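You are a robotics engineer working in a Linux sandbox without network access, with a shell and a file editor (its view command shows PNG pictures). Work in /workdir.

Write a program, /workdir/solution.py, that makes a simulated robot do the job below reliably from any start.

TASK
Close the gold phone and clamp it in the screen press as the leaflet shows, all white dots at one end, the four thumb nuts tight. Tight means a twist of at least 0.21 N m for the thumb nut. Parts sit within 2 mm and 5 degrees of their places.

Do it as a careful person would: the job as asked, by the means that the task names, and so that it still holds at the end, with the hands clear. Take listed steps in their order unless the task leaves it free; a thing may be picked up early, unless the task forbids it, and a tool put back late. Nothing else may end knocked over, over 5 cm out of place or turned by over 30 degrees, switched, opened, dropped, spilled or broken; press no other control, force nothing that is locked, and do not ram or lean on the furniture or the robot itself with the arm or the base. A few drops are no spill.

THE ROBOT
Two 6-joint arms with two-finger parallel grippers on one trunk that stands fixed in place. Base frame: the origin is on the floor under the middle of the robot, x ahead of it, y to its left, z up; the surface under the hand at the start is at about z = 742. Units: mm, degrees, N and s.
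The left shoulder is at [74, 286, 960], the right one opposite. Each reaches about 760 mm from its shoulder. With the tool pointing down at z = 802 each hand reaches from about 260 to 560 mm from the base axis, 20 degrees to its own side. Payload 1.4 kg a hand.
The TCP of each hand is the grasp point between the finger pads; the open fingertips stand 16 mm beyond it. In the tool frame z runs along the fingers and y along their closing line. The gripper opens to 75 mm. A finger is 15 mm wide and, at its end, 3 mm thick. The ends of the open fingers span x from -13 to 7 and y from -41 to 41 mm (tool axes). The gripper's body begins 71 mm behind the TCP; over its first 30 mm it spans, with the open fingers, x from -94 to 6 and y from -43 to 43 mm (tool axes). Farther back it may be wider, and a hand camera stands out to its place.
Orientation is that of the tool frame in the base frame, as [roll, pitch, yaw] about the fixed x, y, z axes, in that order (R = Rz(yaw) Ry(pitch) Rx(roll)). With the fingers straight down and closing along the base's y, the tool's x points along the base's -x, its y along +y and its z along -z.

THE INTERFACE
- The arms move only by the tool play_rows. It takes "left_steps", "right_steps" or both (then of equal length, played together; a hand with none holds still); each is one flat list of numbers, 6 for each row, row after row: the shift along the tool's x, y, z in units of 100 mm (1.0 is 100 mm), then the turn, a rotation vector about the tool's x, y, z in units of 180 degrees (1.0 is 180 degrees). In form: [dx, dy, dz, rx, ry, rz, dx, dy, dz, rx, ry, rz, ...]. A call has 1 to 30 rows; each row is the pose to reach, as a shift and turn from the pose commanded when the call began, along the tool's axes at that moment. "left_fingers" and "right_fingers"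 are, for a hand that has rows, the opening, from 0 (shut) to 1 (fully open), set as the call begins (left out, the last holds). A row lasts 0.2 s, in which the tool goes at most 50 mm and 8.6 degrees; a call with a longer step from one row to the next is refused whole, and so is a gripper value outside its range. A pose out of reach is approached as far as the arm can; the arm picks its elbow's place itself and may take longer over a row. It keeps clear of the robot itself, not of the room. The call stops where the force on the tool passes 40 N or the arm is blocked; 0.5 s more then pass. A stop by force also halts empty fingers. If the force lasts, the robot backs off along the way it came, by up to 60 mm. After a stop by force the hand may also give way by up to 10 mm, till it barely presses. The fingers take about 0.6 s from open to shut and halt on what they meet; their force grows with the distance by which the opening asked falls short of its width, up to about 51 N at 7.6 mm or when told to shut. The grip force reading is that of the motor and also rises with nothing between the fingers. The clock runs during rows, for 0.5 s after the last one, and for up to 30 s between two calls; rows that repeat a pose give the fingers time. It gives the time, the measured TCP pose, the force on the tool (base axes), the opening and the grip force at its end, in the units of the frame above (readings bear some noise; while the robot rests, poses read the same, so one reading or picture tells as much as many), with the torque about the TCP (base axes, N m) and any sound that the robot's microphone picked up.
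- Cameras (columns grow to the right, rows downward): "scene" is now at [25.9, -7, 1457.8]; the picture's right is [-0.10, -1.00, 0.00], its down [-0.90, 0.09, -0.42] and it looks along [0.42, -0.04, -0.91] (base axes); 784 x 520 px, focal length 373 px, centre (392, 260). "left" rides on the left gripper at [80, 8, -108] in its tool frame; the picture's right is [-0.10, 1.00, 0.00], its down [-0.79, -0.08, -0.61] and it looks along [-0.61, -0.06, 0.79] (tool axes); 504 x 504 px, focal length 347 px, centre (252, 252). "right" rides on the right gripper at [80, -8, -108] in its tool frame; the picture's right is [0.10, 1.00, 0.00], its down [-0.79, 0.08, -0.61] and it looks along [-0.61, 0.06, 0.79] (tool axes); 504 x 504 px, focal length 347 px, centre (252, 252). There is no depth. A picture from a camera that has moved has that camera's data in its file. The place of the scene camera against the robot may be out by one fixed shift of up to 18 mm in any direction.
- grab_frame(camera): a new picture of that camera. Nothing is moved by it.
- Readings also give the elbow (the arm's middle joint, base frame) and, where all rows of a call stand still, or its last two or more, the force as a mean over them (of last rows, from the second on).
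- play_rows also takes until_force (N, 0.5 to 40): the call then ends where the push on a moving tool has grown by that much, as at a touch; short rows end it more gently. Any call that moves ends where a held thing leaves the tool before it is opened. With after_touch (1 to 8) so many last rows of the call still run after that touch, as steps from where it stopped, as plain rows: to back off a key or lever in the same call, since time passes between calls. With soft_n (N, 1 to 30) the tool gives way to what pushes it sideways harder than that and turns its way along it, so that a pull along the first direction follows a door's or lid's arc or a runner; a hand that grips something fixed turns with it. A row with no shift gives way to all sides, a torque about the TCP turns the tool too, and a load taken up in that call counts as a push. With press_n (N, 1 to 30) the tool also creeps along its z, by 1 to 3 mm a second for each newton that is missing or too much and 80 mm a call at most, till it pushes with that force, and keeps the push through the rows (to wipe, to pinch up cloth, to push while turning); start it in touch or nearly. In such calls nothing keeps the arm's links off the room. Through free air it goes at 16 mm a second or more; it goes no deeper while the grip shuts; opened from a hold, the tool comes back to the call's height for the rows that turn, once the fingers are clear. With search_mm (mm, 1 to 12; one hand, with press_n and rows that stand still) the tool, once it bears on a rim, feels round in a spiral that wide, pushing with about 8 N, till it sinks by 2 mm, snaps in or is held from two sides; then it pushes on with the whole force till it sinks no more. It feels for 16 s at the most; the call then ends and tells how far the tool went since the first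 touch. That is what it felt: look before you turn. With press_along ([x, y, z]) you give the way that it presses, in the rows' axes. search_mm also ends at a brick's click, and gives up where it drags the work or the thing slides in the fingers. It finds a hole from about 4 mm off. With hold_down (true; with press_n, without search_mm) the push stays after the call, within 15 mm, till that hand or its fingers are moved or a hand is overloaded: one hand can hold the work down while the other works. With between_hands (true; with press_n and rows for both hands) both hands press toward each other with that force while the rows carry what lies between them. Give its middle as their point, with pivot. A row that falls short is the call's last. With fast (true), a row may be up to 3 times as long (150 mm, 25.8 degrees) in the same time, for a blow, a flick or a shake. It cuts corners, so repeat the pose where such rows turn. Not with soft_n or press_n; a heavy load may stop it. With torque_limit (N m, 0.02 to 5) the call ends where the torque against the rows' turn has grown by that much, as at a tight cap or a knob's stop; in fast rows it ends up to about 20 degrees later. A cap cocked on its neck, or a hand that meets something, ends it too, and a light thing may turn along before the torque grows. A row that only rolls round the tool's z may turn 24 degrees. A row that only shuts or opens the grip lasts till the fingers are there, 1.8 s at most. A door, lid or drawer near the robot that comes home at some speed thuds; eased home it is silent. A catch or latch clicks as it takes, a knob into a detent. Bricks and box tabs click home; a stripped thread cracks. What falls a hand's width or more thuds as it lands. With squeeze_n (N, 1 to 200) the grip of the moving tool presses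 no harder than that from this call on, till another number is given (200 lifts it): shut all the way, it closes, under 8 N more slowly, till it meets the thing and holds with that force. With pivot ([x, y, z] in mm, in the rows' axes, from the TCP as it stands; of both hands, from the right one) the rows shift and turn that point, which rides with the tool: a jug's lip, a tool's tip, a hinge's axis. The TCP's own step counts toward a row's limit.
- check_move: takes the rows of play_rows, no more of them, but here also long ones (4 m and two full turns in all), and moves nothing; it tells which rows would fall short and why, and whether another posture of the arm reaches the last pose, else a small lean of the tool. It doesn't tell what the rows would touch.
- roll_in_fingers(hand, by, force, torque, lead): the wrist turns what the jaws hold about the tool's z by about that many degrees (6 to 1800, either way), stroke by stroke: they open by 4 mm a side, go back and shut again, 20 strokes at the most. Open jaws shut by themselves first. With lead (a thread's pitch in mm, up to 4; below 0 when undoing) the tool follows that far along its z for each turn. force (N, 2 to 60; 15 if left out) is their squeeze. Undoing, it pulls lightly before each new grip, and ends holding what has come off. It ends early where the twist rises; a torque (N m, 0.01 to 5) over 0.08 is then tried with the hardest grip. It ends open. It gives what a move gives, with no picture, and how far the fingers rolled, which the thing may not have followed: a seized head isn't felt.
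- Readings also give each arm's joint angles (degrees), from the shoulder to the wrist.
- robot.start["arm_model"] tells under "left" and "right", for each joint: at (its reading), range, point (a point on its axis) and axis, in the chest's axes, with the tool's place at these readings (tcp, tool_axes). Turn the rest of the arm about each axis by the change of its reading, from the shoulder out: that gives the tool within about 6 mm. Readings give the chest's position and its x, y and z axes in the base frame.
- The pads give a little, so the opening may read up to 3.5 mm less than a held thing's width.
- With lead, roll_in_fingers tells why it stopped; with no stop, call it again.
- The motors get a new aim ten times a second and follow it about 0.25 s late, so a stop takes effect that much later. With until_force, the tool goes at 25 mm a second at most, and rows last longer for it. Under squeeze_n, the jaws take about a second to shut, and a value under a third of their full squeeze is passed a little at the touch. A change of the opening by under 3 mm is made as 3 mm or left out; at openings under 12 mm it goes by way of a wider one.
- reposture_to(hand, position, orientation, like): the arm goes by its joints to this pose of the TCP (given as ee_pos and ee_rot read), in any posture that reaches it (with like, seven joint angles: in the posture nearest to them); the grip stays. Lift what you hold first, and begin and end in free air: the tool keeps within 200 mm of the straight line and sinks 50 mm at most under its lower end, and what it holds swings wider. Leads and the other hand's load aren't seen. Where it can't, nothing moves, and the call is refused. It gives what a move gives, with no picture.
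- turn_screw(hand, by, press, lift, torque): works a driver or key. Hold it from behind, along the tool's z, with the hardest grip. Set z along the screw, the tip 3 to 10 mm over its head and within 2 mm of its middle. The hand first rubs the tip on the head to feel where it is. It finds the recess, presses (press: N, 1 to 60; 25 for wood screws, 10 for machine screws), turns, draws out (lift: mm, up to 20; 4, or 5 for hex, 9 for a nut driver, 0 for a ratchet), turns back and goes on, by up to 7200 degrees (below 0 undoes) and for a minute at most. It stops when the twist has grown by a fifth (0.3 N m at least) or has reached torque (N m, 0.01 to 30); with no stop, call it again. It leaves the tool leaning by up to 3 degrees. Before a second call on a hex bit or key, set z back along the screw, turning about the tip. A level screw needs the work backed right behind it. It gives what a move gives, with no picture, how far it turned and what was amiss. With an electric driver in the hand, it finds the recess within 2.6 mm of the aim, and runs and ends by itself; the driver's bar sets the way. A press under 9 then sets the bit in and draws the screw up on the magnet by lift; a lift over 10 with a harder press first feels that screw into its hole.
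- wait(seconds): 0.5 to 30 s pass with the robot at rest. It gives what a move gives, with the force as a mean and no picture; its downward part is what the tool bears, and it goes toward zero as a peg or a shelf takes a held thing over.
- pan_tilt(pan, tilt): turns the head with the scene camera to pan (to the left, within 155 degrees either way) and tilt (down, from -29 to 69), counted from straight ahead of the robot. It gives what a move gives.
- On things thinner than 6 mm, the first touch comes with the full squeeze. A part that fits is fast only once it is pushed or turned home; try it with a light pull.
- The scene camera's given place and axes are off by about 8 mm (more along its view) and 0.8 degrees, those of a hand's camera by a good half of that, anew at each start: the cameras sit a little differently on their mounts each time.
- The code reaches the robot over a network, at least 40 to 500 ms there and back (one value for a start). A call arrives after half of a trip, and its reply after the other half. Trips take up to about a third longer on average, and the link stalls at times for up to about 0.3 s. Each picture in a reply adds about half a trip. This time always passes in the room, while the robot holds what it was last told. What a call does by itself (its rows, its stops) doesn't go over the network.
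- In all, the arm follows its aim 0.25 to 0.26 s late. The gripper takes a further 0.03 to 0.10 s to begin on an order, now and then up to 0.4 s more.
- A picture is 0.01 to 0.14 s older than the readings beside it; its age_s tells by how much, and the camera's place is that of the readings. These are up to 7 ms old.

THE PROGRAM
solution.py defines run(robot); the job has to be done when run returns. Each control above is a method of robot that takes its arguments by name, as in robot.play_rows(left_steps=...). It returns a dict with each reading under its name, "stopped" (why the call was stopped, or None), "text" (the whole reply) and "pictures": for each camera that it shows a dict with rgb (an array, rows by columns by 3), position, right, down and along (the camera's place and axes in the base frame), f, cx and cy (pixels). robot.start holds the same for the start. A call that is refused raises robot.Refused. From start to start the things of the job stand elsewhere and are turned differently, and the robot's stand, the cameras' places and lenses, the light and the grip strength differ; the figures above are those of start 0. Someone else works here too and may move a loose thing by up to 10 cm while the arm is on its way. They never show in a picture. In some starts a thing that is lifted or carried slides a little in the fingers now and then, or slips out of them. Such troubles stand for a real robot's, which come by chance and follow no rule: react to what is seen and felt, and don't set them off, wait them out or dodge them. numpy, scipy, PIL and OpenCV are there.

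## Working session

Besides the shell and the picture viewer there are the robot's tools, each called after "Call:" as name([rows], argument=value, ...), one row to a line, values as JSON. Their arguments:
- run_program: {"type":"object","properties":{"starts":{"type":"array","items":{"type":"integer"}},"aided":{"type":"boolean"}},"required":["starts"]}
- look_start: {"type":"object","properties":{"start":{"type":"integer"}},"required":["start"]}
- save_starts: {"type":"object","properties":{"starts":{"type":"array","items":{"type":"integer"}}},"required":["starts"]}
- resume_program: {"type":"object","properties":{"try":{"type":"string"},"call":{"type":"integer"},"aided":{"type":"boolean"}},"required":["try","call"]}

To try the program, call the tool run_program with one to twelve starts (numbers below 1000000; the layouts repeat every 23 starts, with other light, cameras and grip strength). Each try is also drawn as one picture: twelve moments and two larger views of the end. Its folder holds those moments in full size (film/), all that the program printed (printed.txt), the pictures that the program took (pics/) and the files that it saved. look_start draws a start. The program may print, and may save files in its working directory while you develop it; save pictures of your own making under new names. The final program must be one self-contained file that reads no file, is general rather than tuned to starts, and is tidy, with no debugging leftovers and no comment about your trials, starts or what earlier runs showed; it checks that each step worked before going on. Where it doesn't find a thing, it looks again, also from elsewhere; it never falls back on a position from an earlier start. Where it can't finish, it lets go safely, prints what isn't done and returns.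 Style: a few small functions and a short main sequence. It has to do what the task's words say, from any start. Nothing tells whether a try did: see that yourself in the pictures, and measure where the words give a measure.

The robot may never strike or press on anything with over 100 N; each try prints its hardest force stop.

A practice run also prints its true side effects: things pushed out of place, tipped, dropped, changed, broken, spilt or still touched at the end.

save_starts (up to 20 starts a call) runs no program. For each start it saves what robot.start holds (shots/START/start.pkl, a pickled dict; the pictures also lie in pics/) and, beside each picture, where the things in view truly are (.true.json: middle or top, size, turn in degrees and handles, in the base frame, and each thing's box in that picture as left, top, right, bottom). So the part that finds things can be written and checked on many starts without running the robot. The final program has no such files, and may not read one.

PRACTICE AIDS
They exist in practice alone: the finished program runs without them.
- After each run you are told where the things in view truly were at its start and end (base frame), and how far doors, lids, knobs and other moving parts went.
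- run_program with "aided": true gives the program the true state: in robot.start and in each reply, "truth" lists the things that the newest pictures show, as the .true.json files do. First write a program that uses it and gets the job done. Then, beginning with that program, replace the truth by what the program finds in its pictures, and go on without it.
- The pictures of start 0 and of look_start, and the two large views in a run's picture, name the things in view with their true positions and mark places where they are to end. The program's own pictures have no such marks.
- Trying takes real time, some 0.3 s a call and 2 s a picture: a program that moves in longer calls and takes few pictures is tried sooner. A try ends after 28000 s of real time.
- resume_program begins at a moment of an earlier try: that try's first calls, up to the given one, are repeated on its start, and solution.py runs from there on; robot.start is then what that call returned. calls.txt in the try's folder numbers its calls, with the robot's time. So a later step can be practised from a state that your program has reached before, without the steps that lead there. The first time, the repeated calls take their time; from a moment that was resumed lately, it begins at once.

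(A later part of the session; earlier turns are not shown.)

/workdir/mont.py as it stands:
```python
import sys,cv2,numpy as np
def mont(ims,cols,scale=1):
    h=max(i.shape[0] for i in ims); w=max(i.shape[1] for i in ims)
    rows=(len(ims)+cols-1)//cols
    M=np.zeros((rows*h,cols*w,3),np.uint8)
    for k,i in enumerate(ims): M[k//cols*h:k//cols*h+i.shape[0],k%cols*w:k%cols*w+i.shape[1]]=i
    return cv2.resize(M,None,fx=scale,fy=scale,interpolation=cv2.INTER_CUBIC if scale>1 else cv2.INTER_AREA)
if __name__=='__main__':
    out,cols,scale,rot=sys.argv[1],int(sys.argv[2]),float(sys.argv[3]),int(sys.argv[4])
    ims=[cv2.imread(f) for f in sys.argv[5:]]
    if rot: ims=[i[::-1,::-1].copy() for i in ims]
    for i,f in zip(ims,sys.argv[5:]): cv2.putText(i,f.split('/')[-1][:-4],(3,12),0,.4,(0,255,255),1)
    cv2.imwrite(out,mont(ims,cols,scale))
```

View /workdir/runs/070_start198/film.png

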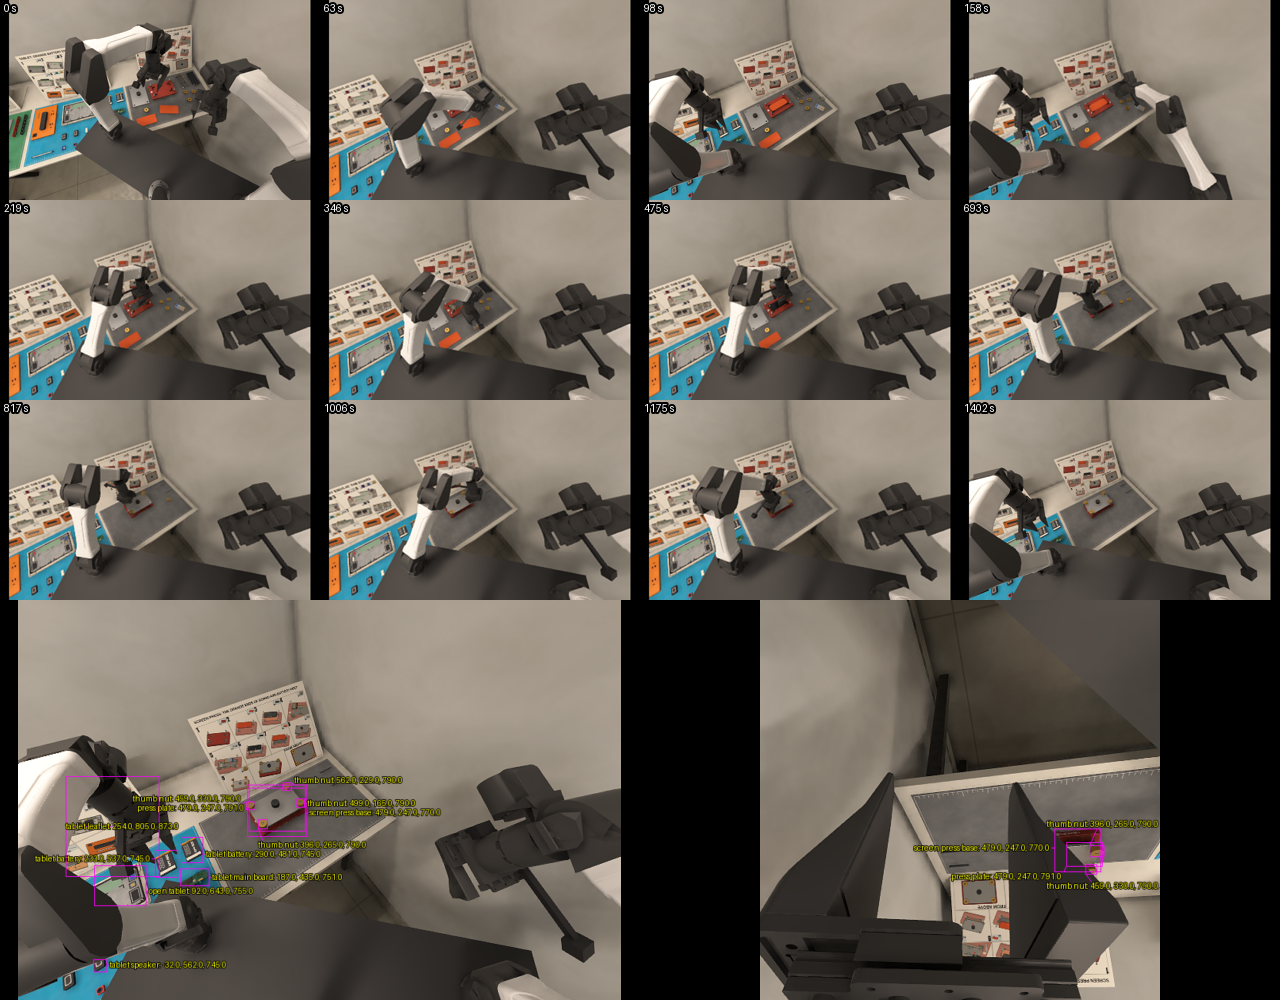

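```bash
cd /workdir && python3 - <<'E'
import glob,cv2,os,json,numpy as np
from mont import mont
ims=[]
for d in sorted(glob.glob('runs/070_start*')):
    F=sorted(glob.glob(d+'/pics/*.png'),key=lambda f:int(os.path.basename(f).split('_')[0]))
    f=[f for f in F if 'scene' not in f][-1]
    im=cv2.resize(cv2.imread(f)[::-1,::-1],(400,400),interpolation=cv2.INTER_AREA)
    cv2.putText(im,d[-3:]+' '+os.path.basename(f)[:-4],(4,16),0,.6,(0,255,255),2); ims.append(im)
cv2.imwrite('pics/m.png',mont(ims,4))
E
ls pics | head -50; ls runs/005_start0/pics | head -50
```

```text
a.png
b.png
layers062.png
layers070.png
m.png
m1.png
m2.png
m3.png
n.png
s.png
slips067.png
slips070.pngls: cannot access 'runs/005_start0/pics': No such file or directory
```

View /workdir/pics/m.png

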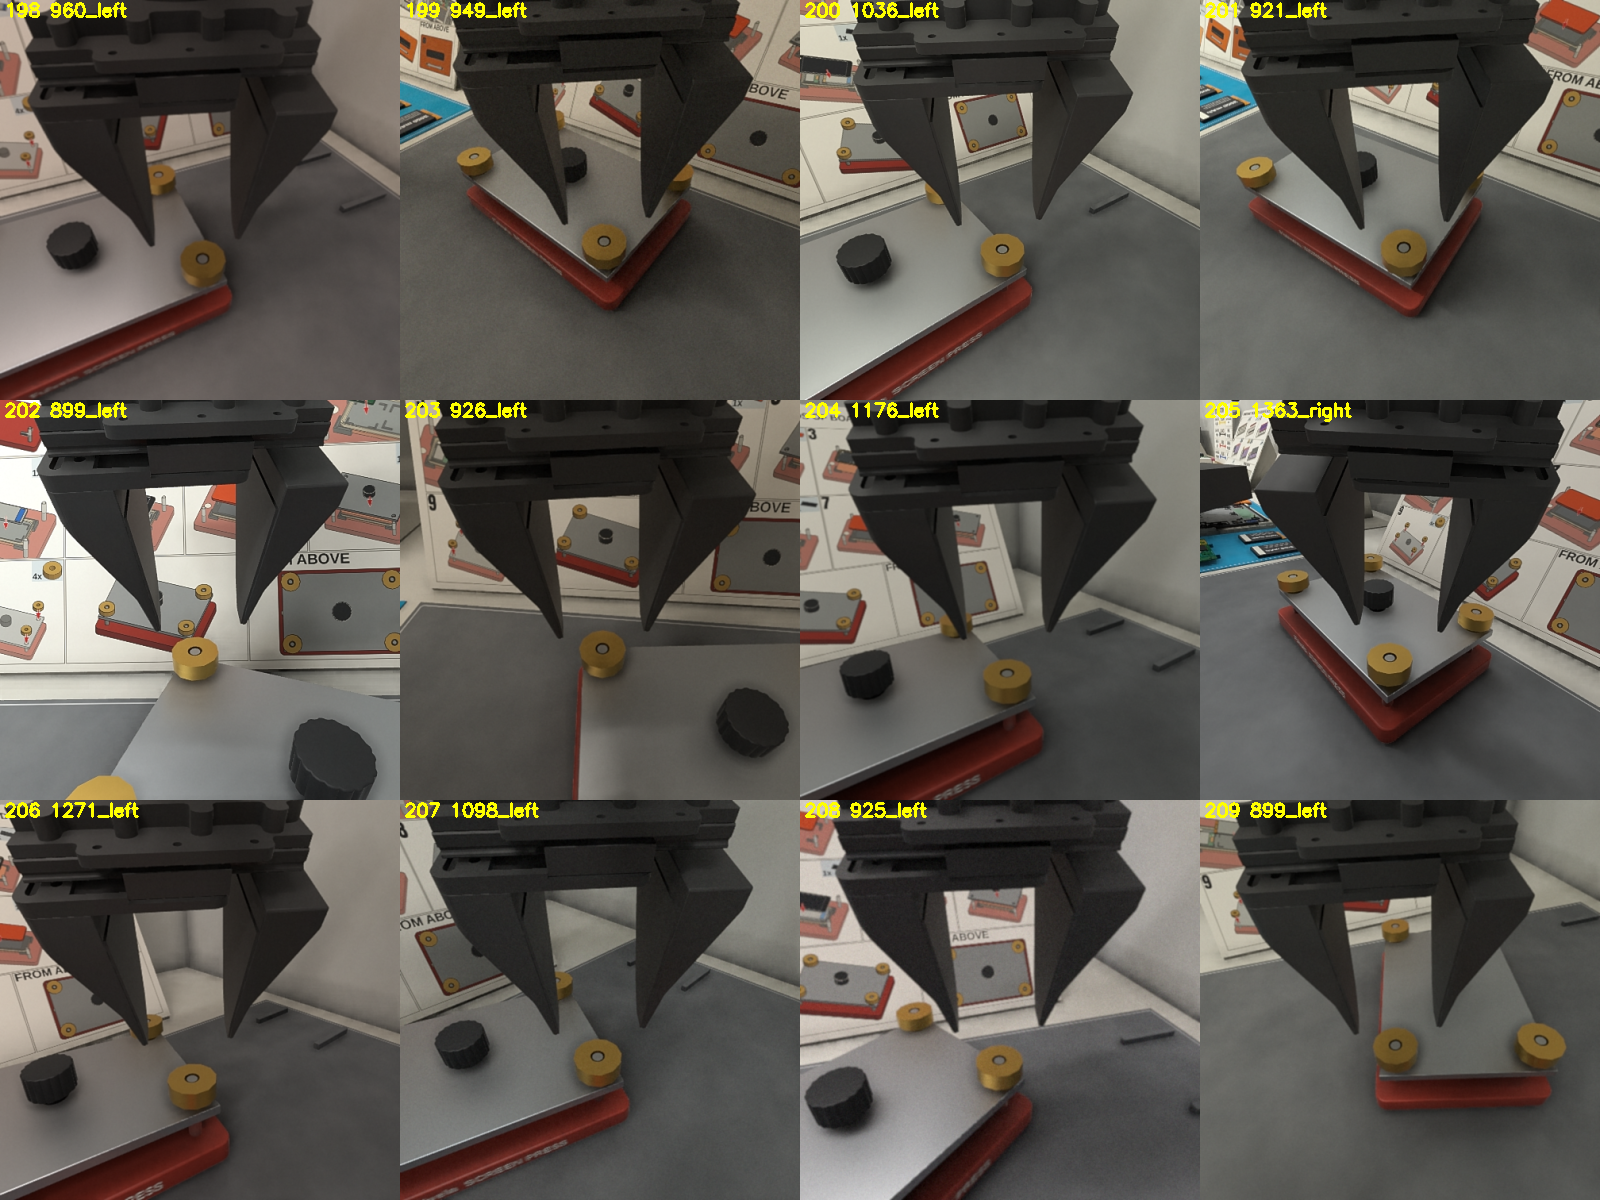

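```bash
cd /workdir && cmp solution.py final_v7.py; df -h . | tail -1
```

```text
/dev/vda        252G  9.3G   72G  12% /
```

Call:
run_program(starts=[210,211,212,213,214,215,216,217,218,219,220,221])

```text
start 210: the program ran to its end; ended at 1674 s after 1018 calls; force stops 0; side effects: none; picture: runs/071_start210/film.png
truly, at the start (base frame, mm): screen press base middle [559.0, 240.0, 770.0], turned -44.0 degrees; pressing pad middle [269.0, 190.0, 744.0], turned -49.0 degrees; open gold phone middle [643.0, 99.0, 745.0], turned 43.0 degrees; small logic board middle [539.0, 36.0, 744.0], turned 117.0 degrees; narrow silver battery middle [568.0, -88.0, 744.0], turned -140.0 degrees; small phone screen middle [712.0, 46.0, 751.0], turned 43.0 degrees; pressing pad middle [402.0, 106.0, 744.0], turned 36.0 degrees; press plate middle [367.0, 298.0, 756.0], turned 47.0 degrees; thumb nut middle [451.0, 36.0, 749.0], turned -142.0 degrees; thumb nut middle [500.0, -64.0, 749.0], turned -179.0 degrees; thumb nut middle [623.0, -31.0, 749.0], turned -152.0 degrees; thumb nut middle [447.0, 216.0, 749.0], turned -28.0 degrees; shield can middle [194.0, 322.0, 744.0], turned -45.0 degrees; tablet main board middle [223.0, 400.0, 751.0], turned -45.0 degrees; tablet battery middle [325.0, 445.0, 745.0], turned -45.0 degrees; tablet battery middle [269.0, 502.0, 745.0], turned -45.0 degrees
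truly, at the end (base frame, mm): screen press base middle [559.0, 240.0, 770.0], turned -44.0 degrees; press plate middle [558.0, 240.0, 791.0], turned 136.0 degrees; thumb nut middle [641.0, 221.0, 790.0], turned -147.0 degrees; thumb nut middle [539.0, 322.0, 790.0], turned -169.0 degrees; thumb nut middle [578.0, 157.0, 790.0], turned -144.0 degrees; thumb nut middle [476.0, 258.0, 790.0], turned 154.0 degrees; tablet main board middle [223.0, 400.0, 751.0], turned -45.0 degrees; shield can middle [194.0, 322.0, 744.0], turned -45.0 degrees; tablet battery middle [269.0, 502.0, 745.0], turned -45.0 degrees; tablet battery middle [325.0, 445.0, 745.0], turned -45.0 degrees; open tablet middle [127.0, 608.0, 755.0], turned -45.0 degrees; tablet leaflet middle [289.0, 770.0, 873.0], turned -45.0 degrees

start 211: the program ran to its end; ended at 1907 s after 1289 calls; force stops 0; side effects: none; picture: runs/071_start211/film.png
truly, at the start (base frame, mm): screen press base middle [509.0, 54.0, 770.0], turned -2.0 degrees; pressing pad middle [269.0, 62.0, 744.0], turned -44.0 degrees; open gold phone middle [646.0, -40.0, 745.0], turned 39.0 degrees; small logic board middle [467.0, -130.0, 744.0], turned 67.0 degrees; narrow silver battery middle [573.0, -198.0, 744.0], turned 126.0 degrees; small phone screen middle [702.0, -102.0, 751.0], turned 42.0 degrees; pressing pad middle [371.0, -45.0, 744.0], turned 138.0 degrees; press plate middle [403.0, 198.0, 756.0], turned 45.0 degrees; thumb nut middle [574.0, -121.0, 749.0], turned 131.0 degrees; thumb nut middle [550.0, -266.0, 749.0], turned -62.0 degrees; thumb nut middle [661.0, -197.0, 749.0], turned -31.0 degrees; thumb nut middle [333.0, 86.0, 749.0], turned 134.0 degrees; shield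 can middle [194.0, 180.0, 744.0], turned -45.0 degrees; tablet main board middle [223.0, 258.0, 751.0], turned -45.0 degrees; tablet battery middle [325.0, 304.0, 745.0], turned -45.0 degrees; tablet battery middle [269.0, 361.0, 745.0], turned -45.0 degrees
truly, at the end (base frame, mm): screen press base middle [509.0, 54.0, 770.0], turned -1.0 degrees; press plate middle [508.0, 53.0, 791.0], turned -1.0 degrees; thumb nut middle [436.0, 11.0, 790.0], turned 118.0 degrees; thumb nut middle [438.0, 101.0, 790.0], turned -53.0 degrees; thumb nut middle [580.0, 7.0, 790.0], turned -18.0 degrees; thumb nut middle [582.0, 97.0, 790.0], turned 118.0 degrees; open tablet middle [127.0, 467.0, 755.0], turned -45.0 degrees; tablet battery middle [269.0, 361.0, 745.0], turned -45.0 degrees; tablet main board middle [223.0, 258.0, 751.0], turned -45.0 degrees; tablet battery middle [325.0, 304.0, 745.0], turned -45.0 degrees; tablet leaflet middle [289.0, 628.0, 873.0], turned -45.0 degrees; shield can middle [194.0, 180.0, 744.0], turned -45.0 degrees

start 212: the program ran to its end; ended at 1835 s after 1133 calls; force stops 0; side effects: none; picture: runs/071_start212/film.png
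truly, at the start (base frame, mm): screen press base middle [494.0, 186.0, 770.0], turned 136.0 degrees; pressing pad middle [247.0, 148.0, 744.0], turned -42.0 degrees; open gold phone middle [621.0, 77.0, 745.0], turned 38.0 degrees; small logic board middle [697.0, -43.0, 744.0], turned -95.0 degrees; narrow silver battery middle [398.0, -40.0, 744.0], turned 44.0 degrees; small phone screen middle [682.0, 11.0, 751.0], turned 45.0 degrees; pressing pad middle [389.0, 75.0, 744.0], turned -68.0 degrees; press plate middle [368.0, 304.0, 756.0], turned 45.0 degrees; thumb nut middle [484.0, -24.0, 749.0], turned 63.0 degrees; thumb nut middle [575.0, -59.0, 749.0], turned 115.0 degrees; thumb nut middle [451.0, -71.0, 749.0], turned 94.0 degrees; thumb nut middle [271.0, 231.0, 749.0], turned -165.0 degrees; tablet battery middle [290.0, 410.0, 745.0], turned -45.0 degrees; tablet main board middle [187.0, 364.0, 751.0], turned -45.0 degrees; tablet battery middle [233.0, 467.0, 745.0], turned -45.0 degrees; press leaflet middle [691.0, 331.0, 873.0], turned -44.0 degrees
truly, at the end (base frame, mm): screen press base middle [494.0, 186.0, 770.0], turned 136.0 degrees; pressing pad middle [494.0, 186.0, 760.0], turned -44.0 degrees; press plate middle [493.0, 187.0, 791.0], turned 136.0 degrees; thumb nut middle [411.0, 204.0, 790.0], turned 95.0 degrees; thumb nut middle [514.0, 104.0, 790.0], turned 114.0 degrees; thumb nut middle [577.0, 168.0, 790.0], turned 92.0 degrees; thumb nut middle [474.0, 269.0, 790.0], turned -161.0 degrees; tablet main board middle [187.0, 364.0, 751.0], turned -45.0 degrees; tablet battery middle [233.0, 467.0, 745.0], turned -45.0 degrees; tablet battery middle [290.0, 410.0, 745.0], turned -45.0 degrees; open tablet middle [92.0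, 573.0, 755.0], turned -45.0 degrees; tablet leaflet middle [254.0, 734.0, 873.0], turned -45.0 degrees

start 213: the program ran to its end; ended at 1641 s after 932 calls; force stops 0; side effects: none; picture: runs/071_start213/film.png
truly, at the start (base frame, mm): screen press base middle [450.0, 239.0, 770.0], turned 56.0 degrees; pressing pad middle [230.0, 230.0, 744.0], turned -45.0 degrees; open gold phone middle [617.0, 145.0, 745.0], turned 39.0 degrees; small logic board middle [691.0, 13.0, 743.0], turned -119.0 degrees; narrow silver battery middle [518.0, 101.0, 744.0], turned -52.0 degrees; small phone screen middle [674.0, 86.0, 751.0], turned 43.0 degrees; pressing pad middle [339.0, 120.0, 744.0], turned -45.0 degrees; press plate middle [368.0, 375.0, 756.0], turned 45.0 degrees; thumb nut middle [450.0, 74.0, 749.0], turned 98.0 degrees; thumb nut middle [537.0, 5.0, 749.0], turned 69.0 degrees; thumb nut middle [504.0, -41.0, 749.0], turned -158.0 degrees; thumb nut middle [258.0, 299.0, 749.0], turned -87.0 degrees; tablet main board middle [187.0, 435.0, 751.0], turned -45.0 degrees; tablet battery middle [290.0, 481.0, 745.0], turned -45.0 degrees; tablet battery middle [233.0, 537.0, 745.0], turned -45.0 degrees; press leaflet middle [687.0, 376.0, 873.0], turned -44.0 degrees
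truly, at the end (base frame, mm): screen press base middle [450.0, 239.0, 770.0], turned 56.0 degrees; pressing pad middle [450.0, 239.0, 760.0], turned 56.0 degrees; press plate middle [450.0, 239.0, 791.0], turned 56.0 degrees; thumb nut middle [452.0, 324.0, 790.0], turned 109.0 degrees; thumb nut middle [372.0, 204.0, 790.0], turned 49.0 degrees; thumb nut middle [447.0, 154.0, 790.0], turned -160.0 degrees; thumb nut middle [527.0, 274.0, 790.0], turned 60.0 degrees; tablet main board middle [187.0, 435.0, 751.0], turned -45.0 degrees; tablet battery middle [290.0, 481.0, 745.0], turned -45.0 degrees; tablet battery middle [233.0, 537.0, 745.0], turned -45.0 degrees; open tablet middle [92.0, 643.0, 755.0], turned -45.0 degrees; tablet speaker middle [-32.0, 562.0, 745.0], turned -45.0 degrees; tablet leaflet middle [254.0, 805.0, 873.0], turned -45.0 degrees

start 214: the program ran to its end; ended at 1444 s after 850 calls; force stops 0; side effects: none; picture: runs/071_start214/film.png
truly, at the start (base frame, mm): screen press base middle [425.0, 54.0, 770.0], turned -45.0 degrees; pressing pad middle [230.0, 88.0, 744.0], turned -45.0 degrees; open gold phone middle [624.0, 2.0, 745.0], turned 46.0 degrees; small logic board middle [510.0, -215.0, 744.0], turned -72.0 degrees; narrow silver battery middle [483.0, -124.0, 744.0], turned 11.0 degrees; small phone screen middle [678.0, -51.0, 751.0], turned 44.0 degrees; pressing pad middle [390.0, -86.0, 744.0], turned 150.0 degrees; press plate middle [365.0, 229.0, 756.0], turned 43.0 degrees; thumb nut middle [455.0, -170.0, 749.0], turned -93.0 degrees; thumb nut middle [533.0, -62.0, 749.0], turned 110.0 degrees; thumb nut middle [636.0, -181.0, 747.0], turned 84.0 degrees; thumb nut middle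 [271.0, 150.0, 749.0], turned -117.0 degrees; tablet main board middle [187.0, 293.0, 751.0], turned -45.0 degrees; tablet battery middle [290.0, 339.0, 745.0], turned -45.0 degrees; tablet battery middle [233.0, 396.0, 745.0], turned -45.0 degrees
truly, at the end (base frame, mm): screen press base middle [425.0, 55.0, 770.0], turned -45.0 degrees; press plate middle [425.0, 55.0, 791.0], turned -45.0 degrees; thumb nut middle [343.0, 74.0, 790.0], turned 91.0 degrees; thumb nut middle [508.0, 35.0, 790.0], turned 108.0 degrees; thumb nut middle [444.0, -28.0, 790.0], turned 123.0 degrees; thumb nut middle [407.0, 137.0, 790.0], turned -121.0 degrees; tablet battery middle [233.0, 396.0, 745.0], turned -45.0 degrees; tablet main board middle [187.0, 293.0, 751.0], turned -45.0 degrees; tablet battery middle [290.0, 339.0, 745.0], turned -45.0 degrees; open tablet middle [92.0, 502.0, 755.0], turned -45.0 degrees; tablet leaflet middle [254.0, 664.0, 873.0], turned -45.0 degrees

start 215: the program ran to its end; ended at 1616 s after 1023 calls; force stops 0; side effects: none; picture: runs/071_start215/film.png
truly, at the start (base frame, mm): screen press base middle [428.0, 255.0, 770.0], turned -56.0 degrees; pressing pad middle [357.0, 147.0, 744.0], turned -48.0 degrees; open gold phone middle [544.0, 153.0, 745.0], turned 38.0 degrees; small logic board middle [457.0, -118.0, 744.0], turned 22.0 degrees; narrow silver battery middle [350.0, 9.0, 744.0], turned 62.0 degrees; small phone screen middle [609.0, 92.0, 751.0], turned 45.0 degrees; pressing pad middle [269.0, 120.0, 744.0], turned -45.0 degrees; press plate middle [295.0, 384.0, 756.0], turned 46.0 degrees; thumb nut middle [466.0, 69.0, 749.0], turned -64.0 degrees; thumb nut middle [415.0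, -29.0, 749.0], turned -167.0 degrees; thumb nut middle [467.0, 0.0, 749.0], turned -146.0 degrees; thumb nut middle [212.0, 239.0, 749.0], turned 91.0 degrees; tablet battery middle [219.0, 481.0, 745.0], turned -45.0 degrees
truly, at the end (base frame, mm): screen press base middle [428.0, 256.0, 770.0], turned -56.0 degrees; press plate middle [428.0, 256.0, 791.0], turned 124.0 degrees; thumb nut middle [505.0, 221.0, 790.0], turned -53.0 degrees; thumb nut middle [351.0, 290.0, 790.0], turned -115.0 degrees; thumb nut middle [426.0, 340.0, 790.0], turned 25.0 degrees; thumb nut middle [431.0, 171.0, 790.0], turned -67.0 degrees; tablet battery middle [219.0, 481.0, 745.0], turned -45.0 degrees; tablet battery middle [163.0, 537.0, 745.0], turned -45.0 degrees; antenna block middle [-60.0, 520.0, 745.0], turned -45.0 degrees; open tablet middle [21.0, 643.0, 755.0], turned -45.0 degrees; tablet speaker middle [-103.0, 562.0, 745.0], turned -45.0 degrees; tablet leaflet middle [183.0, 805.0, 873.0], turned -45.0 degrees

start 216: the program ran to its end; ended at 1737 s after 1126 calls; force stops 0; side effects: none; picture: runs/071_start216/film.png
truly, at the start (base frame, mm): screen press base middle [542.0, 121.0, 770.0], turned 32.0 degrees; pressing pad middle [265.0, 124.0, 744.0], turned -45.0 degrees; open gold phone middle [654.0, 39.0, 745.0], turned 45.0 degrees; small logic board middle [455.0, 26.0, 744.0], turned 175.0 degrees; narrow silver battery middle [464.0, -58.0, 744.0], turned -23.0 degrees; small phone screen middle [718.0, -25.0, 751.0], turned 45.0 degrees; pressing pad middle [375.0, 14.0, 744.0], turned -45.0 degrees; press plate middle [420.0, 253.0, 756.0], turned 42.0 degrees; thumb nut middle [492.0, -20.0, 749.0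], turned -69.0 degrees; thumb nut middle [528.0, -108.0, 749.0], turned -5.0 degrees; thumb nut middle [583.0, -40.0, 749.0], turned -135.0 degrees; thumb nut middle [370.0, 119.0, 749.0], turned -55.0 degrees; shield can middle [194.0, 251.0, 744.0], turned -45.0 degrees; tablet main board middle [223.0, 329.0, 751.0], turned -45.0 degrees; tablet battery middle [325.0, 375.0, 745.0], turned -45.0 degrees; tablet battery middle [269.0, 431.0, 745.0], turned -45.0 degrees
truly, at the end (base frame, mm): screen press base middle [543.0, 121.0, 770.0], turned 32.0 degrees; press plate middle [542.0, 120.0, 791.0], turned 32.0 degrees; thumb nut middle [505.0, 45.0, 790.0], turned -68.0 degrees; thumb nut middle [627.0, 120.0, 790.0], turned 16.0 degrees; thumb nut middle [458.0, 121.0, 790.0], turned -159.0 degrees; thumb nut middle [580.0, 197.0, 790.0], turned 82.0 degrees; tablet main board middle [223.0, 329.0, 751.0], turned -45.0 degrees; tablet battery middle [269.0, 431.0, 745.0], turned -45.0 degrees; tablet battery middle [325.0, 375.0, 745.0], turned -45.0 degrees; shield can middle [194.0, 251.0, 744.0], turned -45.0 degrees; open tablet middle [127.0, 537.0, 755.0], turned -45.0 degrees; tablet leaflet middle [289.0, 699.0, 873.0], turned -45.0 degrees

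start 217: the program ran to its end; ended at 1622 s after 1034 calls; force stops 0; side effects: none; picture: runs/071_start217/film.png
truly, at the start (base frame, mm): screen press base middle [507.0, 141.0, 770.0], turned 59.0 degrees; pressing pad middle [236.0, 171.0, 744.0], turned -43.0 degrees; open gold phone middle [619.0, 74.0, 745.0], turned 45.0 degrees; small logic board middle [518.0, -152.0, 744.0], turned 46.0 degrees; narrow silver battery middle [473.0, -95.0, 744.0], turned -140.0 degrees; small phone screen middle [674.0, 15.0, 751.0], turned 47.0 degrees; pressing pad middle [348.0, 63.0, 744.0], turned -55.0 degrees; press plate middle [424.0, 315.0, 756.0], turned -46.0 degrees; thumb nut middle [422.0, -20.0, 749.0], turned -28.0 degrees; thumb nut middle [563.0, -6.0, 749.0], turned 127.0 degrees; thumb nut middle [548.0, -102.0, 749.0], turned 105.0 degrees; thumb nut middle [347.0, 183.0, 749.0], turned 68.0 degrees; tablet main board middle [187.0, 364.0, 751.0], turned -45.0 degrees; tablet battery middle [290.0, 410.0, 745.0], turned -45.0 degrees; tablet battery middle [233.0, 467.0, 745.0], turned -45.0 degrees
truly, at the end (base frame, mm): screen press base middle [507.0, 141.0, 770.0], turned 59.0 degrees; press plate middle [507.0, 141.0, 791.0], turned -122.0 degrees; thumb nut middle [506.0, 226.0, 790.0], turned -46.0 degrees; thumb nut middle [431.0, 103.0, 790.0], turned 131.0 degrees; thumb nut middle [583.0, 179.0, 790.0], turned 126.0 degrees; thumb nut middle [508.0, 56.0, 790.0], turned -156.0 degrees; tablet main board middle [187.0, 364.0, 751.0], turned -45.0 degrees; tablet battery middle [233.0, 467.0, 745.0], turned -45.0 degrees; tablet battery middle [290.0, 410.0, 745.0], turned -45.0 degrees; open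 tablet middle [92.0, 573.0, 755.0], turned -45.0 degrees; tablet leaflet middle [254.0, 734.0, 873.0], turned -45.0 degrees

start 218: the program ran to its end; ended at 1704 s after 960 calls; force stops 0; side effects: none; picture: runs/071_start218/film.png
truly, at the start (base frame, mm): screen press base middle [494.0, 177.0, 770.0], turned -46.0 degrees; pressing pad middle [229.0, 161.0, 744.0], turned -41.0 degrees; open gold phone middle [619.0, 70.0, 745.0], turned 49.0 degrees; small logic board middle [537.0, -143.0, 744.0], turned 17.0 degrees; narrow silver battery middle [444.0, -35.0, 744.0], turned -38.0 degrees; small phone screen middle [674.0, 11.0, 751.0], turned 44.0 degrees; pressing pad middle [352.0, 44.0, 744.0], turned -115.0 degrees; press plate middle [368.0, 307.0, 756.0], turned 45.0 degrees; thumb nut middle [530.0, -2.0, 749.0], turned 47.0 degrees; thumb nut middle [496.0, -99.0, 749.0], turned -145.0 degrees; thumb nut middle [599.0, -62.0, 749.0], turned 158.0 degrees; thumb nut middle [309.0, 186.0, 749.0], turned -26.0 degrees; tablet main board middle [187.0, 364.0, 751.0], turned -45.0 degrees; tablet battery middle [290.0, 410.0, 745.0], turned -45.0 degrees; tablet battery middle [233.0, 467.0, 745.0], turned -45.0 degrees; press leaflet middle [691.0, 334.0, 873.0], turned -44.0 degrees
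truly, at the end (base frame, mm): screen press base middle [494.0, 177.0, 770.0], turned -46.0 degrees; press plate middle [494.0, 177.0, 791.0], turned 134.0 degrees; thumb nut middle [576.0, 157.0, 790.0], turned 42.0 degrees; thumb nut middle [411.0, 198.0, 790.0], turned -148.0 degrees; thumb nut middle [512.0, 94.0, 790.0], turned 158.0 degrees; thumb nut middle [476.0, 260.0, 790.0], turned -35.0 degrees; tablet main board middle [187.0, 364.0, 751.0], turned -45.0 degrees; tablet battery middle [233.0, 467.0, 745.0], turned -45.0 degrees; tablet battery middle [290.0, 410.0, 745.0], turned -45.0 degrees; open tablet middle [92.0, 573.0, 755.0], turned -45.0 degrees; tablet leaflet middle [254.0, 734.0, 873.0], turned -45.0 degrees

start 219: the program ran to its end; ended at 1802 s after 1217 calls; force stops 0; side effects: none; picture: runs/071_start219/film.png
truly, at the start (base frame, mm): screen press base middle [508.0, 122.0, 770.0], turned -50.0 degrees; pressing pad middle [257.0, 107.0, 744.0], turned -34.0 degrees; open gold phone middle [610.0, 22.0, 745.0], turned 46.0 degrees; small logic board middle [433.0, -5.0, 744.0], turned -133.0 degrees; narrow silver battery middle [447.0, -93.0, 744.0], turned -127.0 degrees; small phone screen middle [676.0, -59.0, 751.0], turned 49.0 degrees; pressing pad middle [341.0, -19.0, 744.0], turned -43.0 degrees; press plate middle [366.0, 219.0, 756.0], turned 43.0 degrees; thumb nut middle [487.0, -144.0, 749.0], turned -11.0 degrees; thumb nut middle [581.0, -139.0, 749.0], turned 44.0 degrees; thumb nut middle [629.0, -190.0, 747.0], turned 60.0 degrees; thumb nut middle [403.0, 36.0, 749.0], turned -137.0 degrees; tablet battery middle [290.0, 339.0, 745.0], turned -45.0 degrees; tablet main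 board middle [187.0, 293.0, 751.0], turned -45.0 degrees; tablet battery middle [233.0, 396.0, 745.0], turned -45.0 degrees; press leaflet middle [629.0, 319.0, 873.0], turned -45.0 degrees
truly, at the end (base frame, mm): screen press base middle [507.0, 122.0, 770.0], turned -50.0 degrees; press plate middle [508.0, 122.0, 791.0], turned -50.0 degrees; thumb nut middle [427.0, 148.0, 790.0], turned 13.0 degrees; thumb nut middle [496.0, 206.0, 790.0], turned 73.0 degrees; thumb nut middle [519.0, 38.0, 791.0], turned 139.0 degrees; thumb nut middle [588.0, 96.0, 790.0], turned -160.0 degrees; tablet battery middle [233.0, 396.0, 745.0], turned -45.0 degrees; tablet main board middle [187.0, 293.0, 751.0], turned -45.0 degrees; open tablet middle [92.0, 502.0, 755.0], turned -45.0 degrees; tablet battery middle [290.0, 339.0, 745.0], turned -45.0 degrees; tablet leaflet middle [254.0, 664.0, 873.0], turned -45.0 degrees

start 220: the program ran to its end; ended at 1706 s after 974 calls; force stops 0; side effects: none; picture: runs/071_start220/film.png
truly, at the start (base frame, mm): screen press base middle [469.0, 211.0, 770.0], turned -13.0 degrees; pressing pad middle [203.0, 186.0, 744.0], turned -44.0 degrees; open gold phone middle [596.0, 106.0, 745.0], turned 49.0 degrees; small logic board middle [387.0, 96.0, 744.0], turned 94.0 degrees; narrow silver battery middle [298.0, 188.0, 744.0], turned 137.0 degrees; small phone screen middle [647.0, 46.0, 751.0], turned 45.0 degrees; pressing pad middle [325.0, 85.0, 744.0], turned -66.0 degrees; press plate middle [325.0, 339.0, 756.0], turned 47.0 degrees; thumb nut middle [532.0, 18.0, 749.0], turned 9.0 degrees; thumb nut middle [439.0, 56.0, 749.0], turned -54.0 degrees; thumb nut middle [521.0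, -163.0, 747.0], turned 107.0 degrees; thumb nut middle [240.0, 247.0, 749.0], turned 143.0 degrees; tablet battery middle [255.0, 445.0, 745.0], turned -45.0 degrees; tablet main board middle [152.0, 400.0, 751.0], turned -45.0 degrees; tablet battery middle [198.0, 502.0, 745.0], turned -45.0 degrees; press leaflet middle [674.0, 342.0, 873.0], turned -45.0 degrees
truly, at the end (base frame, mm): screen press base middle [469.0, 211.0, 770.0], turned -13.0 degrees; press plate middle [468.0, 211.0, 791.0], turned 167.0 degrees; thumb nut middle [409.0, 271.0, 790.0], turned 1.0 degrees; thumb nut middle [549.0, 239.0, 790.0], turned -61.0 degrees; thumb nut middle [529.0, 152.0, 790.0], turned 112.0 degrees; thumb nut middle [389.0, 184.0, 790.0], turned 126.0 degrees; tablet main board middle [152.0, 400.0, 751.0], turned -45.0 degrees; tablet battery middle [255.0, 445.0, 745.0], turned -45.0 degrees; tablet battery middle [198.0, 502.0, 745.0], turned -45.0 degrees; open tablet middle [57.0, 608.0, 755.0], turned -45.0 degrees; tablet leaflet middle [218.0, 770.0, 873.0], turned -45.0 degrees

start 221: the program ran to its end; ended at 1404 s after 847 calls; force stops 0; side effects: none; picture: runs/071_start221/film.png
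truly, at the start (base frame, mm): screen press base middle [479.0, 247.0, 770.0], turned -44.0 degrees; pressing pad middle [230.0, 230.0, 744.0], turned -45.0 degrees; open gold phone middle [623.0, 148.0, 745.0], turned 52.0 degrees; small logic board middle [600.0, -56.0, 744.0], turned 128.0 degrees; narrow silver battery middle [520.0, -47.0, 744.0], turned 68.0 degrees; small phone screen middle [681.0, 86.0, 751.0], turned 46.0 degrees; pressing pad middle [363.0, 138.0, 744.0], turned -64.0 degrees; press plate middle [367.0, 374.0, 756.0], turned 44.0 degrees; thumb nut middle [490.0, 42.0, 749.0], turned 110.0 degrees; thumb nut middle [537.0, 92.0, 749.0], turned -32.0 degrees; thumb nut middle [565.0, 41.0, 749.0], turned 112.0 degrees; thumb nut middle [288.0, 266.0, 749.0], turned -170.0 degrees; tablet main board middle [187.0, 435.0, 751.0], turned -45.0 degrees; tablet battery middle [290.0, 481.0, 745.0], turned -45.0 degrees; tablet battery middle [233.0, 537.0, 745.0], turned -45.0 degrees
truly, at the end (base frame, mm): screen press base middle [479.0, 247.0, 770.0], turned -44.0 degrees; press plate middle [479.0, 248.0, 791.0], turned 136.0 degrees; thumb nut middle [562.0, 229.0, 790.0], turned -42.0 degrees; thumb nut middle [396.0, 265.0, 790.0], turned -26.0 degrees; thumb nut middle [459.0, 329.0, 790.0], turned 103.0 degrees; thumb nut middle [499.0, 164.0, 790.0], turned 6.0 degrees; tablet main board middle [187.0, 435.0, 751.0], turned -45.0 degrees; tablet battery middle [290.0, 481.0, 745.0], turned -45.0 degrees; tablet battery middle [233.0, 537.0, 745.0], turned -45.0 degrees; open tablet middle [92.0, 643.0, 755.0], turned -45.0 degrees; tablet speaker middle [-32.0, 562.0, 745.0], turned -45.0 degrees; tablet leaflet middle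 [254.0, 805.0, 873.0], turned -45.0 degrees
```

```bash
cd /workdir; for d in runs/071_*; do echo "$d: $(cat $d/printed.txt | head -3 | cut -c1-200)"; done; python3 t69.py 1,-4,-3,-2 8 240 071; cp pics/m.png pics/layers071.png; python3 t55.py 071; cp pics/m.png pics/slips071.png; cat s/j_nuts.py; cat s/z_main.py
```

```text
runs/071_start210: 
runs/071_start211: 
runs/071_start212: 
runs/071_start213: 
runs/071_start214: 
runs/071_start215: 
runs/071_start216: 
runs/071_start217: 
runs/071_start218: 
runs/071_start219: 
runs/071_start220: 
runs/071_start221: 
runs/071_start210 149 149
   46 91.6 s reposture_to
runs/071_start211 159 159
   160 251.8 s reposture_to
runs/071_start212 177 177
   372 683.0 s reposture_to
   533 905.2 s reposture_to
runs/071_start213 161 161
   44 89.1 s reposture_to
runs/071_start214 136 136
runs/071_start215 167 167
   128 211.4 s reposture_to
   138 230.1 s reposture_to
   181 296.5 s reposture_to
runs/071_start216 143 143
   156 247.9 s reposture_to
runs/071_start217 157 157
runs/071_start218 144 144
runs/071_start219 153 153
   46 87.9 s reposture_to
runs/071_start220 150 150
   348 583.6 s reposture_to
runs/071_start221 134 134


# ---------------------------------------------------------------- thumb nuts

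PITCH, THREAD_START = 1.25, 48.5
CLEAR_OF_PLATE, NEARLY_HOME = 5 * 360, 6 * 360 - 15
NUT_OPENING, NUT_CORNERS, STROKE_STEP = 42.0, 26.0, 7.5
TIGHT, TAUT = 0.34, 0.08


def plan_strokes(bench, nut, spans):
    """The arm and its holds round a nut, clockwise, that make the longest and easiest stroke of these."""
    options = []
    for arm, lean in itertools.product(bench.arms, (8.0, 16.0, 24.0, 32.0)):
        azimuths = bearing_of(arm.side, nut.pose[:3, 3]) - heading(nut.pose) - STROKE_STEP * np.arange(-15, 16)
        holds = leaning_holds(0.0, 6.0, azimuths, lean)
        cost = strain(arm, obstacles(bench, arm, nut), nut.pose @ holds, NUT_OPENING, 10) + 0.3 * is_parked(arm)
        for count in np.int64(np.divide(spans, STROKE_STEP)):
            for span in (slice(first, first + count + 1) for first in range(len(cost) - count)):
                options.append(((1 + cost[span].mean() + cost[span].max() ** 2 + lean / 60) / count, arm, holds[span]))
    cost, arm, holds = min(options, key=lambda option: option[0])
    dev_log("strokes", cost, arm.side, len(holds), 180 - tilt(holds[0]))  #DEV
    if not np.isfinite(cost):
        raise Trouble("a nut cannot be reached")
    return arm, holds


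def reach_nut(bench, arm, nut, hold):
    park(bench, arm.other)
    if abs(arm.opening - NUT_OPENING) > 3:
        arm.grip(NUT_OPENING)
    travel(bench, arm, raised(arm, nut.pose @ hold, LIFT))
    bench.base.doubt((1, 1, 0, 0, 0, 1))
    bench.look(arm, nut)
    check_press(bench)
    arm.steer(nut.pose @ hold, 2, 1.2)


def wind(nut, degrees):
    nut.wound += degrees
    nut.local = nut.local @ shift(z=-PITCH * degrees / 360)


def turned_since(arm, start):
    return (10 - heading(arm.tool.pose @ inv(start))) % 360 - 10


def stroke(arm, nut, degrees):
    """Grips a nut lightly and turns it clockwise; the first stroke presses it onto the thread."""
    start, (swing, press) = arm.tool.pose, (23, 1) if nut.wound else (12, 3)
    angles = np.linspace(0, -degrees - 1, int(degrees / swing) + 2)[1:]
    path = arm.solve(shift(z=-press) @ nut.pose @ turn(Z, angles) @ hold_of(arm, nut))
    try:
        arm.follow(np.minimum(path, JOINT_HIGH), 60, swing + 1, **arm.fingers_to(0, 20))
    finally:
        wind(nut, turned_since(arm, start) * is_holding(arm, nut))
        dev_log("stroke", degrees, nut.wound, arm.opening, arm.twist, arm.miss(arm.frames(path[-1])[-1]), dev_truth(arm.robot, nut))  #DEV
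    if not is_holding(arm, nut):
        raise Trouble("a nut was not gripped")
    arm.own_twist += 0.1 * np.clip(arm.twist, -0.1, 0.1)


def swing_back(arm, nut, holds):
    path = arm.solve(shift(z=1) @ nut.pose @ holds[::3])
    arm.follow(path[path[:, 5] < max(arm.joints[5] - 5, path[1, 5])][::-1], 60, 24, **arm.fingers_to(NUT_OPENING))
    arm.steer(nut.pose @ holds[0], 2.5, 2)


def check_height(bench, arm, nut):
    """Takes back counted turns which a nut is seen not to have made."""
    nut.forget(1.0, (0.1, 0.1, 1.5, 0.1, 0.1, 0.1))
    bench.look(arm, nut)
    behind = nut.error[2, 3]
    dev_log("  behind", behind, nut.match)  #DEV
    nut.forget(1.0, (0.1, 0.1, 0.3, 0.1, 0.1, 0.1))
    if behind > 1.5:
        wind(nut, -min(nut.wound, (behind - 0.7) * 360 / PITCH))


def run_down(bench, nut, goal):
    """Winds a nut on, stroke by stroke, until it has made so many degrees in all."""
    arm, holds = plan_strokes(bench, nut, (45, 90, 135, 180, 225))
    reach_nut(bench, arm, nut, holds[0])
    for _ in range(60):
        stroke(arm, nut, np.clip(goal - nut.wound, 5, STROKE_STEP * (len(holds) - 1)))
        if nut.wound > goal - 12 and goal == CLEAR_OF_PLATE:
            check_height(bench, arm, nut)
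        if nut.wound > goal - 12:
            withdraw(arm, **arm.fingers_to(NUT_OPENING))
            return True
        swing_back(arm, nut, holds)
    raise Trouble("a nut does not run down")


def grip_flats(arm, nut, holds):
    """Takes the hardest grip, a little farther round if the fingers met the nut's corners."""
    arm.grip(0)
    if arm.opening > NUT_CORNERS:
        arm.grip(NUT_OPENING)
        arm.steer(nut.pose @ holds[3], 2, 1.2)
        arm.grip(0)
    if not is_holding(arm, nut):
        raise Trouble("a nut was not gripped")


def tighten(bench, nut, most):
    """Turns a nut in small steps until the wrist feels it tight. Tells by how many degrees it gave way."""
    arm, holds = plan_strokes(bench, nut, (45, most + 30))
    reach_nut(bench, arm, nut, holds[0])
    grip_flats(arm, nut, holds)
    slack, hold, angle = arm.tool.pose, hold_of(arm, nut), 0.0
    while arm.twist < TIGHT and angle < STROKE_STEP * (len(holds) - 4):
        if arm.twist < TAUT:
            slack = arm.tool.pose
        angle += 0.7 + 5 * (TIGHT - max(arm.twist, -TAUT))
        arm.play([arm.solve(shift(z=1) @ nut.pose @ turn(Z, -angle) @ hold)])
        dev_log("  twist", arm.twist, heading(arm.tool.pose), arm.opening, arm.miss(nut.pose @ holds[0])[2], dev_truth(arm.robot, nut))  #DEV
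    given = max(1.0, turned_since(arm, slack)) if arm.twist >= TIGHT else most
    dev_log("tightened", given, arm.twist, arm.opening, arm.own_twist, "low", arm.miss(nut.pose @ holds[0])[2])  #DEV
    withdraw(arm, **arm.fingers_to(NUT_OPENING))
    dev_mark(bench, "tight")  #DEV
    return given


def fit_nut(bench, nut, stud):
    fit(bench, nut, bench.base, Seat((*stud, THREAD_START), guides=8, play=2.2))
    nut.hang(bench.base, shift(*stud, THREAD_START), (0.1, 0.1, 0.3, 0.1, 0.1, 0.1))
    persist(bench, bench.base, lambda _: run_down(bench, nut, CLEAR_OF_PLATE), 6)
    dev_mark(bench, "run down")  #DEV


def snug_all(bench, nuts):
    """Brings the nuts to the plate crosswise, so that it stays level. One that the fingers slip off is there."""
    for goal, nut in itertools.product(((CLEAR_OF_PLATE + NEARLY_HOME) / 2, NEARLY_HOME), nuts):
        persist(bench, bench.base, lambda count: count > 0 or run_down(bench, nut, goal), 4)
    dev_mark(bench, "snug")  #DEV


def tighten_all(bench, nuts):
    """Tightens the nuts crosswise, a little at a time, until a whole round finds each one tight."""
    for most in (30, 45, 60, *[90] * 9):
        if max(persist(bench, bench.base, lambda _: tighten(bench, nut, most), 4) for nut in nuts) < 6:
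            return
    raise Trouble("the nuts do not stay tight")


# ---------------------------------------------------------------- the job

def get_ready(bench):
    fold_arms(bench)
    survey(bench, [bench.mat, *bench.parts])
    for arm in bench.arms[::-1]:
        calibrate(bench, arm)
    bench.rails.hang(bench.room, levelled(bench.screen.pose, SURFACE), EXACT)
    dev_mark(bench, "calibrated")  #DEV


def leaflet(bench):
    """The steps in their order. Each part gets the heading of the base, which puts all white dots at one end."""
    base, plate, pad, second_pad, screen, phone, battery, *nuts, board = bench.parts
    return [("finding the parts", get_ready),
            ("first pad", fit, pad, base, Seat((0, 0, 16.5), guides=8, play=1.3)),
            ("phone", fit, phone, base, Seat((0, 0, 21.7), guides=3, play=1.3)),
            ("board", fit, board, phone, Seat((*BOARD_POCKET, 1.3), guides=1.5, play=0.9)),
            ("battery", fit, battery, phone, Seat((*BATTERY_POCKET, 1.3), guides=1.5, play=0.9)),
            ("screen", close_phone, screen, phone),
            ("second pad", cover, second_pad, screen),
            ("plate", fit, plate, base, Seat((0, 0, 36), guides=19, play=1.3, gap=1.5)),
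            *[("a nut", fit_nut, nut, stud) for nut, stud in zip(nuts, STUDS[[0, 2, 1, 3]])],
            ("running the nuts down", snug_all, nuts),
            ("tightening the nuts", tighten_all, nuts)]


def stand_clear(bench, arm):
    """Empties and parks a hand, lifting it a little more each time that it finds no way."""
    trouble = None
    for _ in range(3):
        try:
            if trouble or any(part.parent is arm.tool for part in bench.parts) or arm.tool.pose[2, 3] < SURFACE + 80:
                free_hand(bench, arm)
            return park(bench, arm)
        except (Trouble, bench.robot.Refused) as error:
            trouble = error
    print(f"The {arm.side} hand is not clear: {trouble}.")


def run(robot):
    robot = DevRobot(robot)  #DEV
    bench = Bench(robot)
    steps = leaflet(bench)
    dev_resume(bench, steps)  #DEV
    for done, (_, action, *details) in enumerate(steps):
        _DEV["left"] = len(steps) - done + _DEV.get("cut", 0)  #DEV
        try:
            action(bench, *details)
        except (Trouble, robot.Refused) as trouble:
            print(f"Stopped: {trouble}. Not done:", ", ".join(step[0] for step in steps[done:]))
            break
    for arm in bench.arms:
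        stand_clear(bench, arm)
    bench.overview(*HEAD_POSES[0])  #DEV
    dev_mark(bench, "end")  #DEV
```

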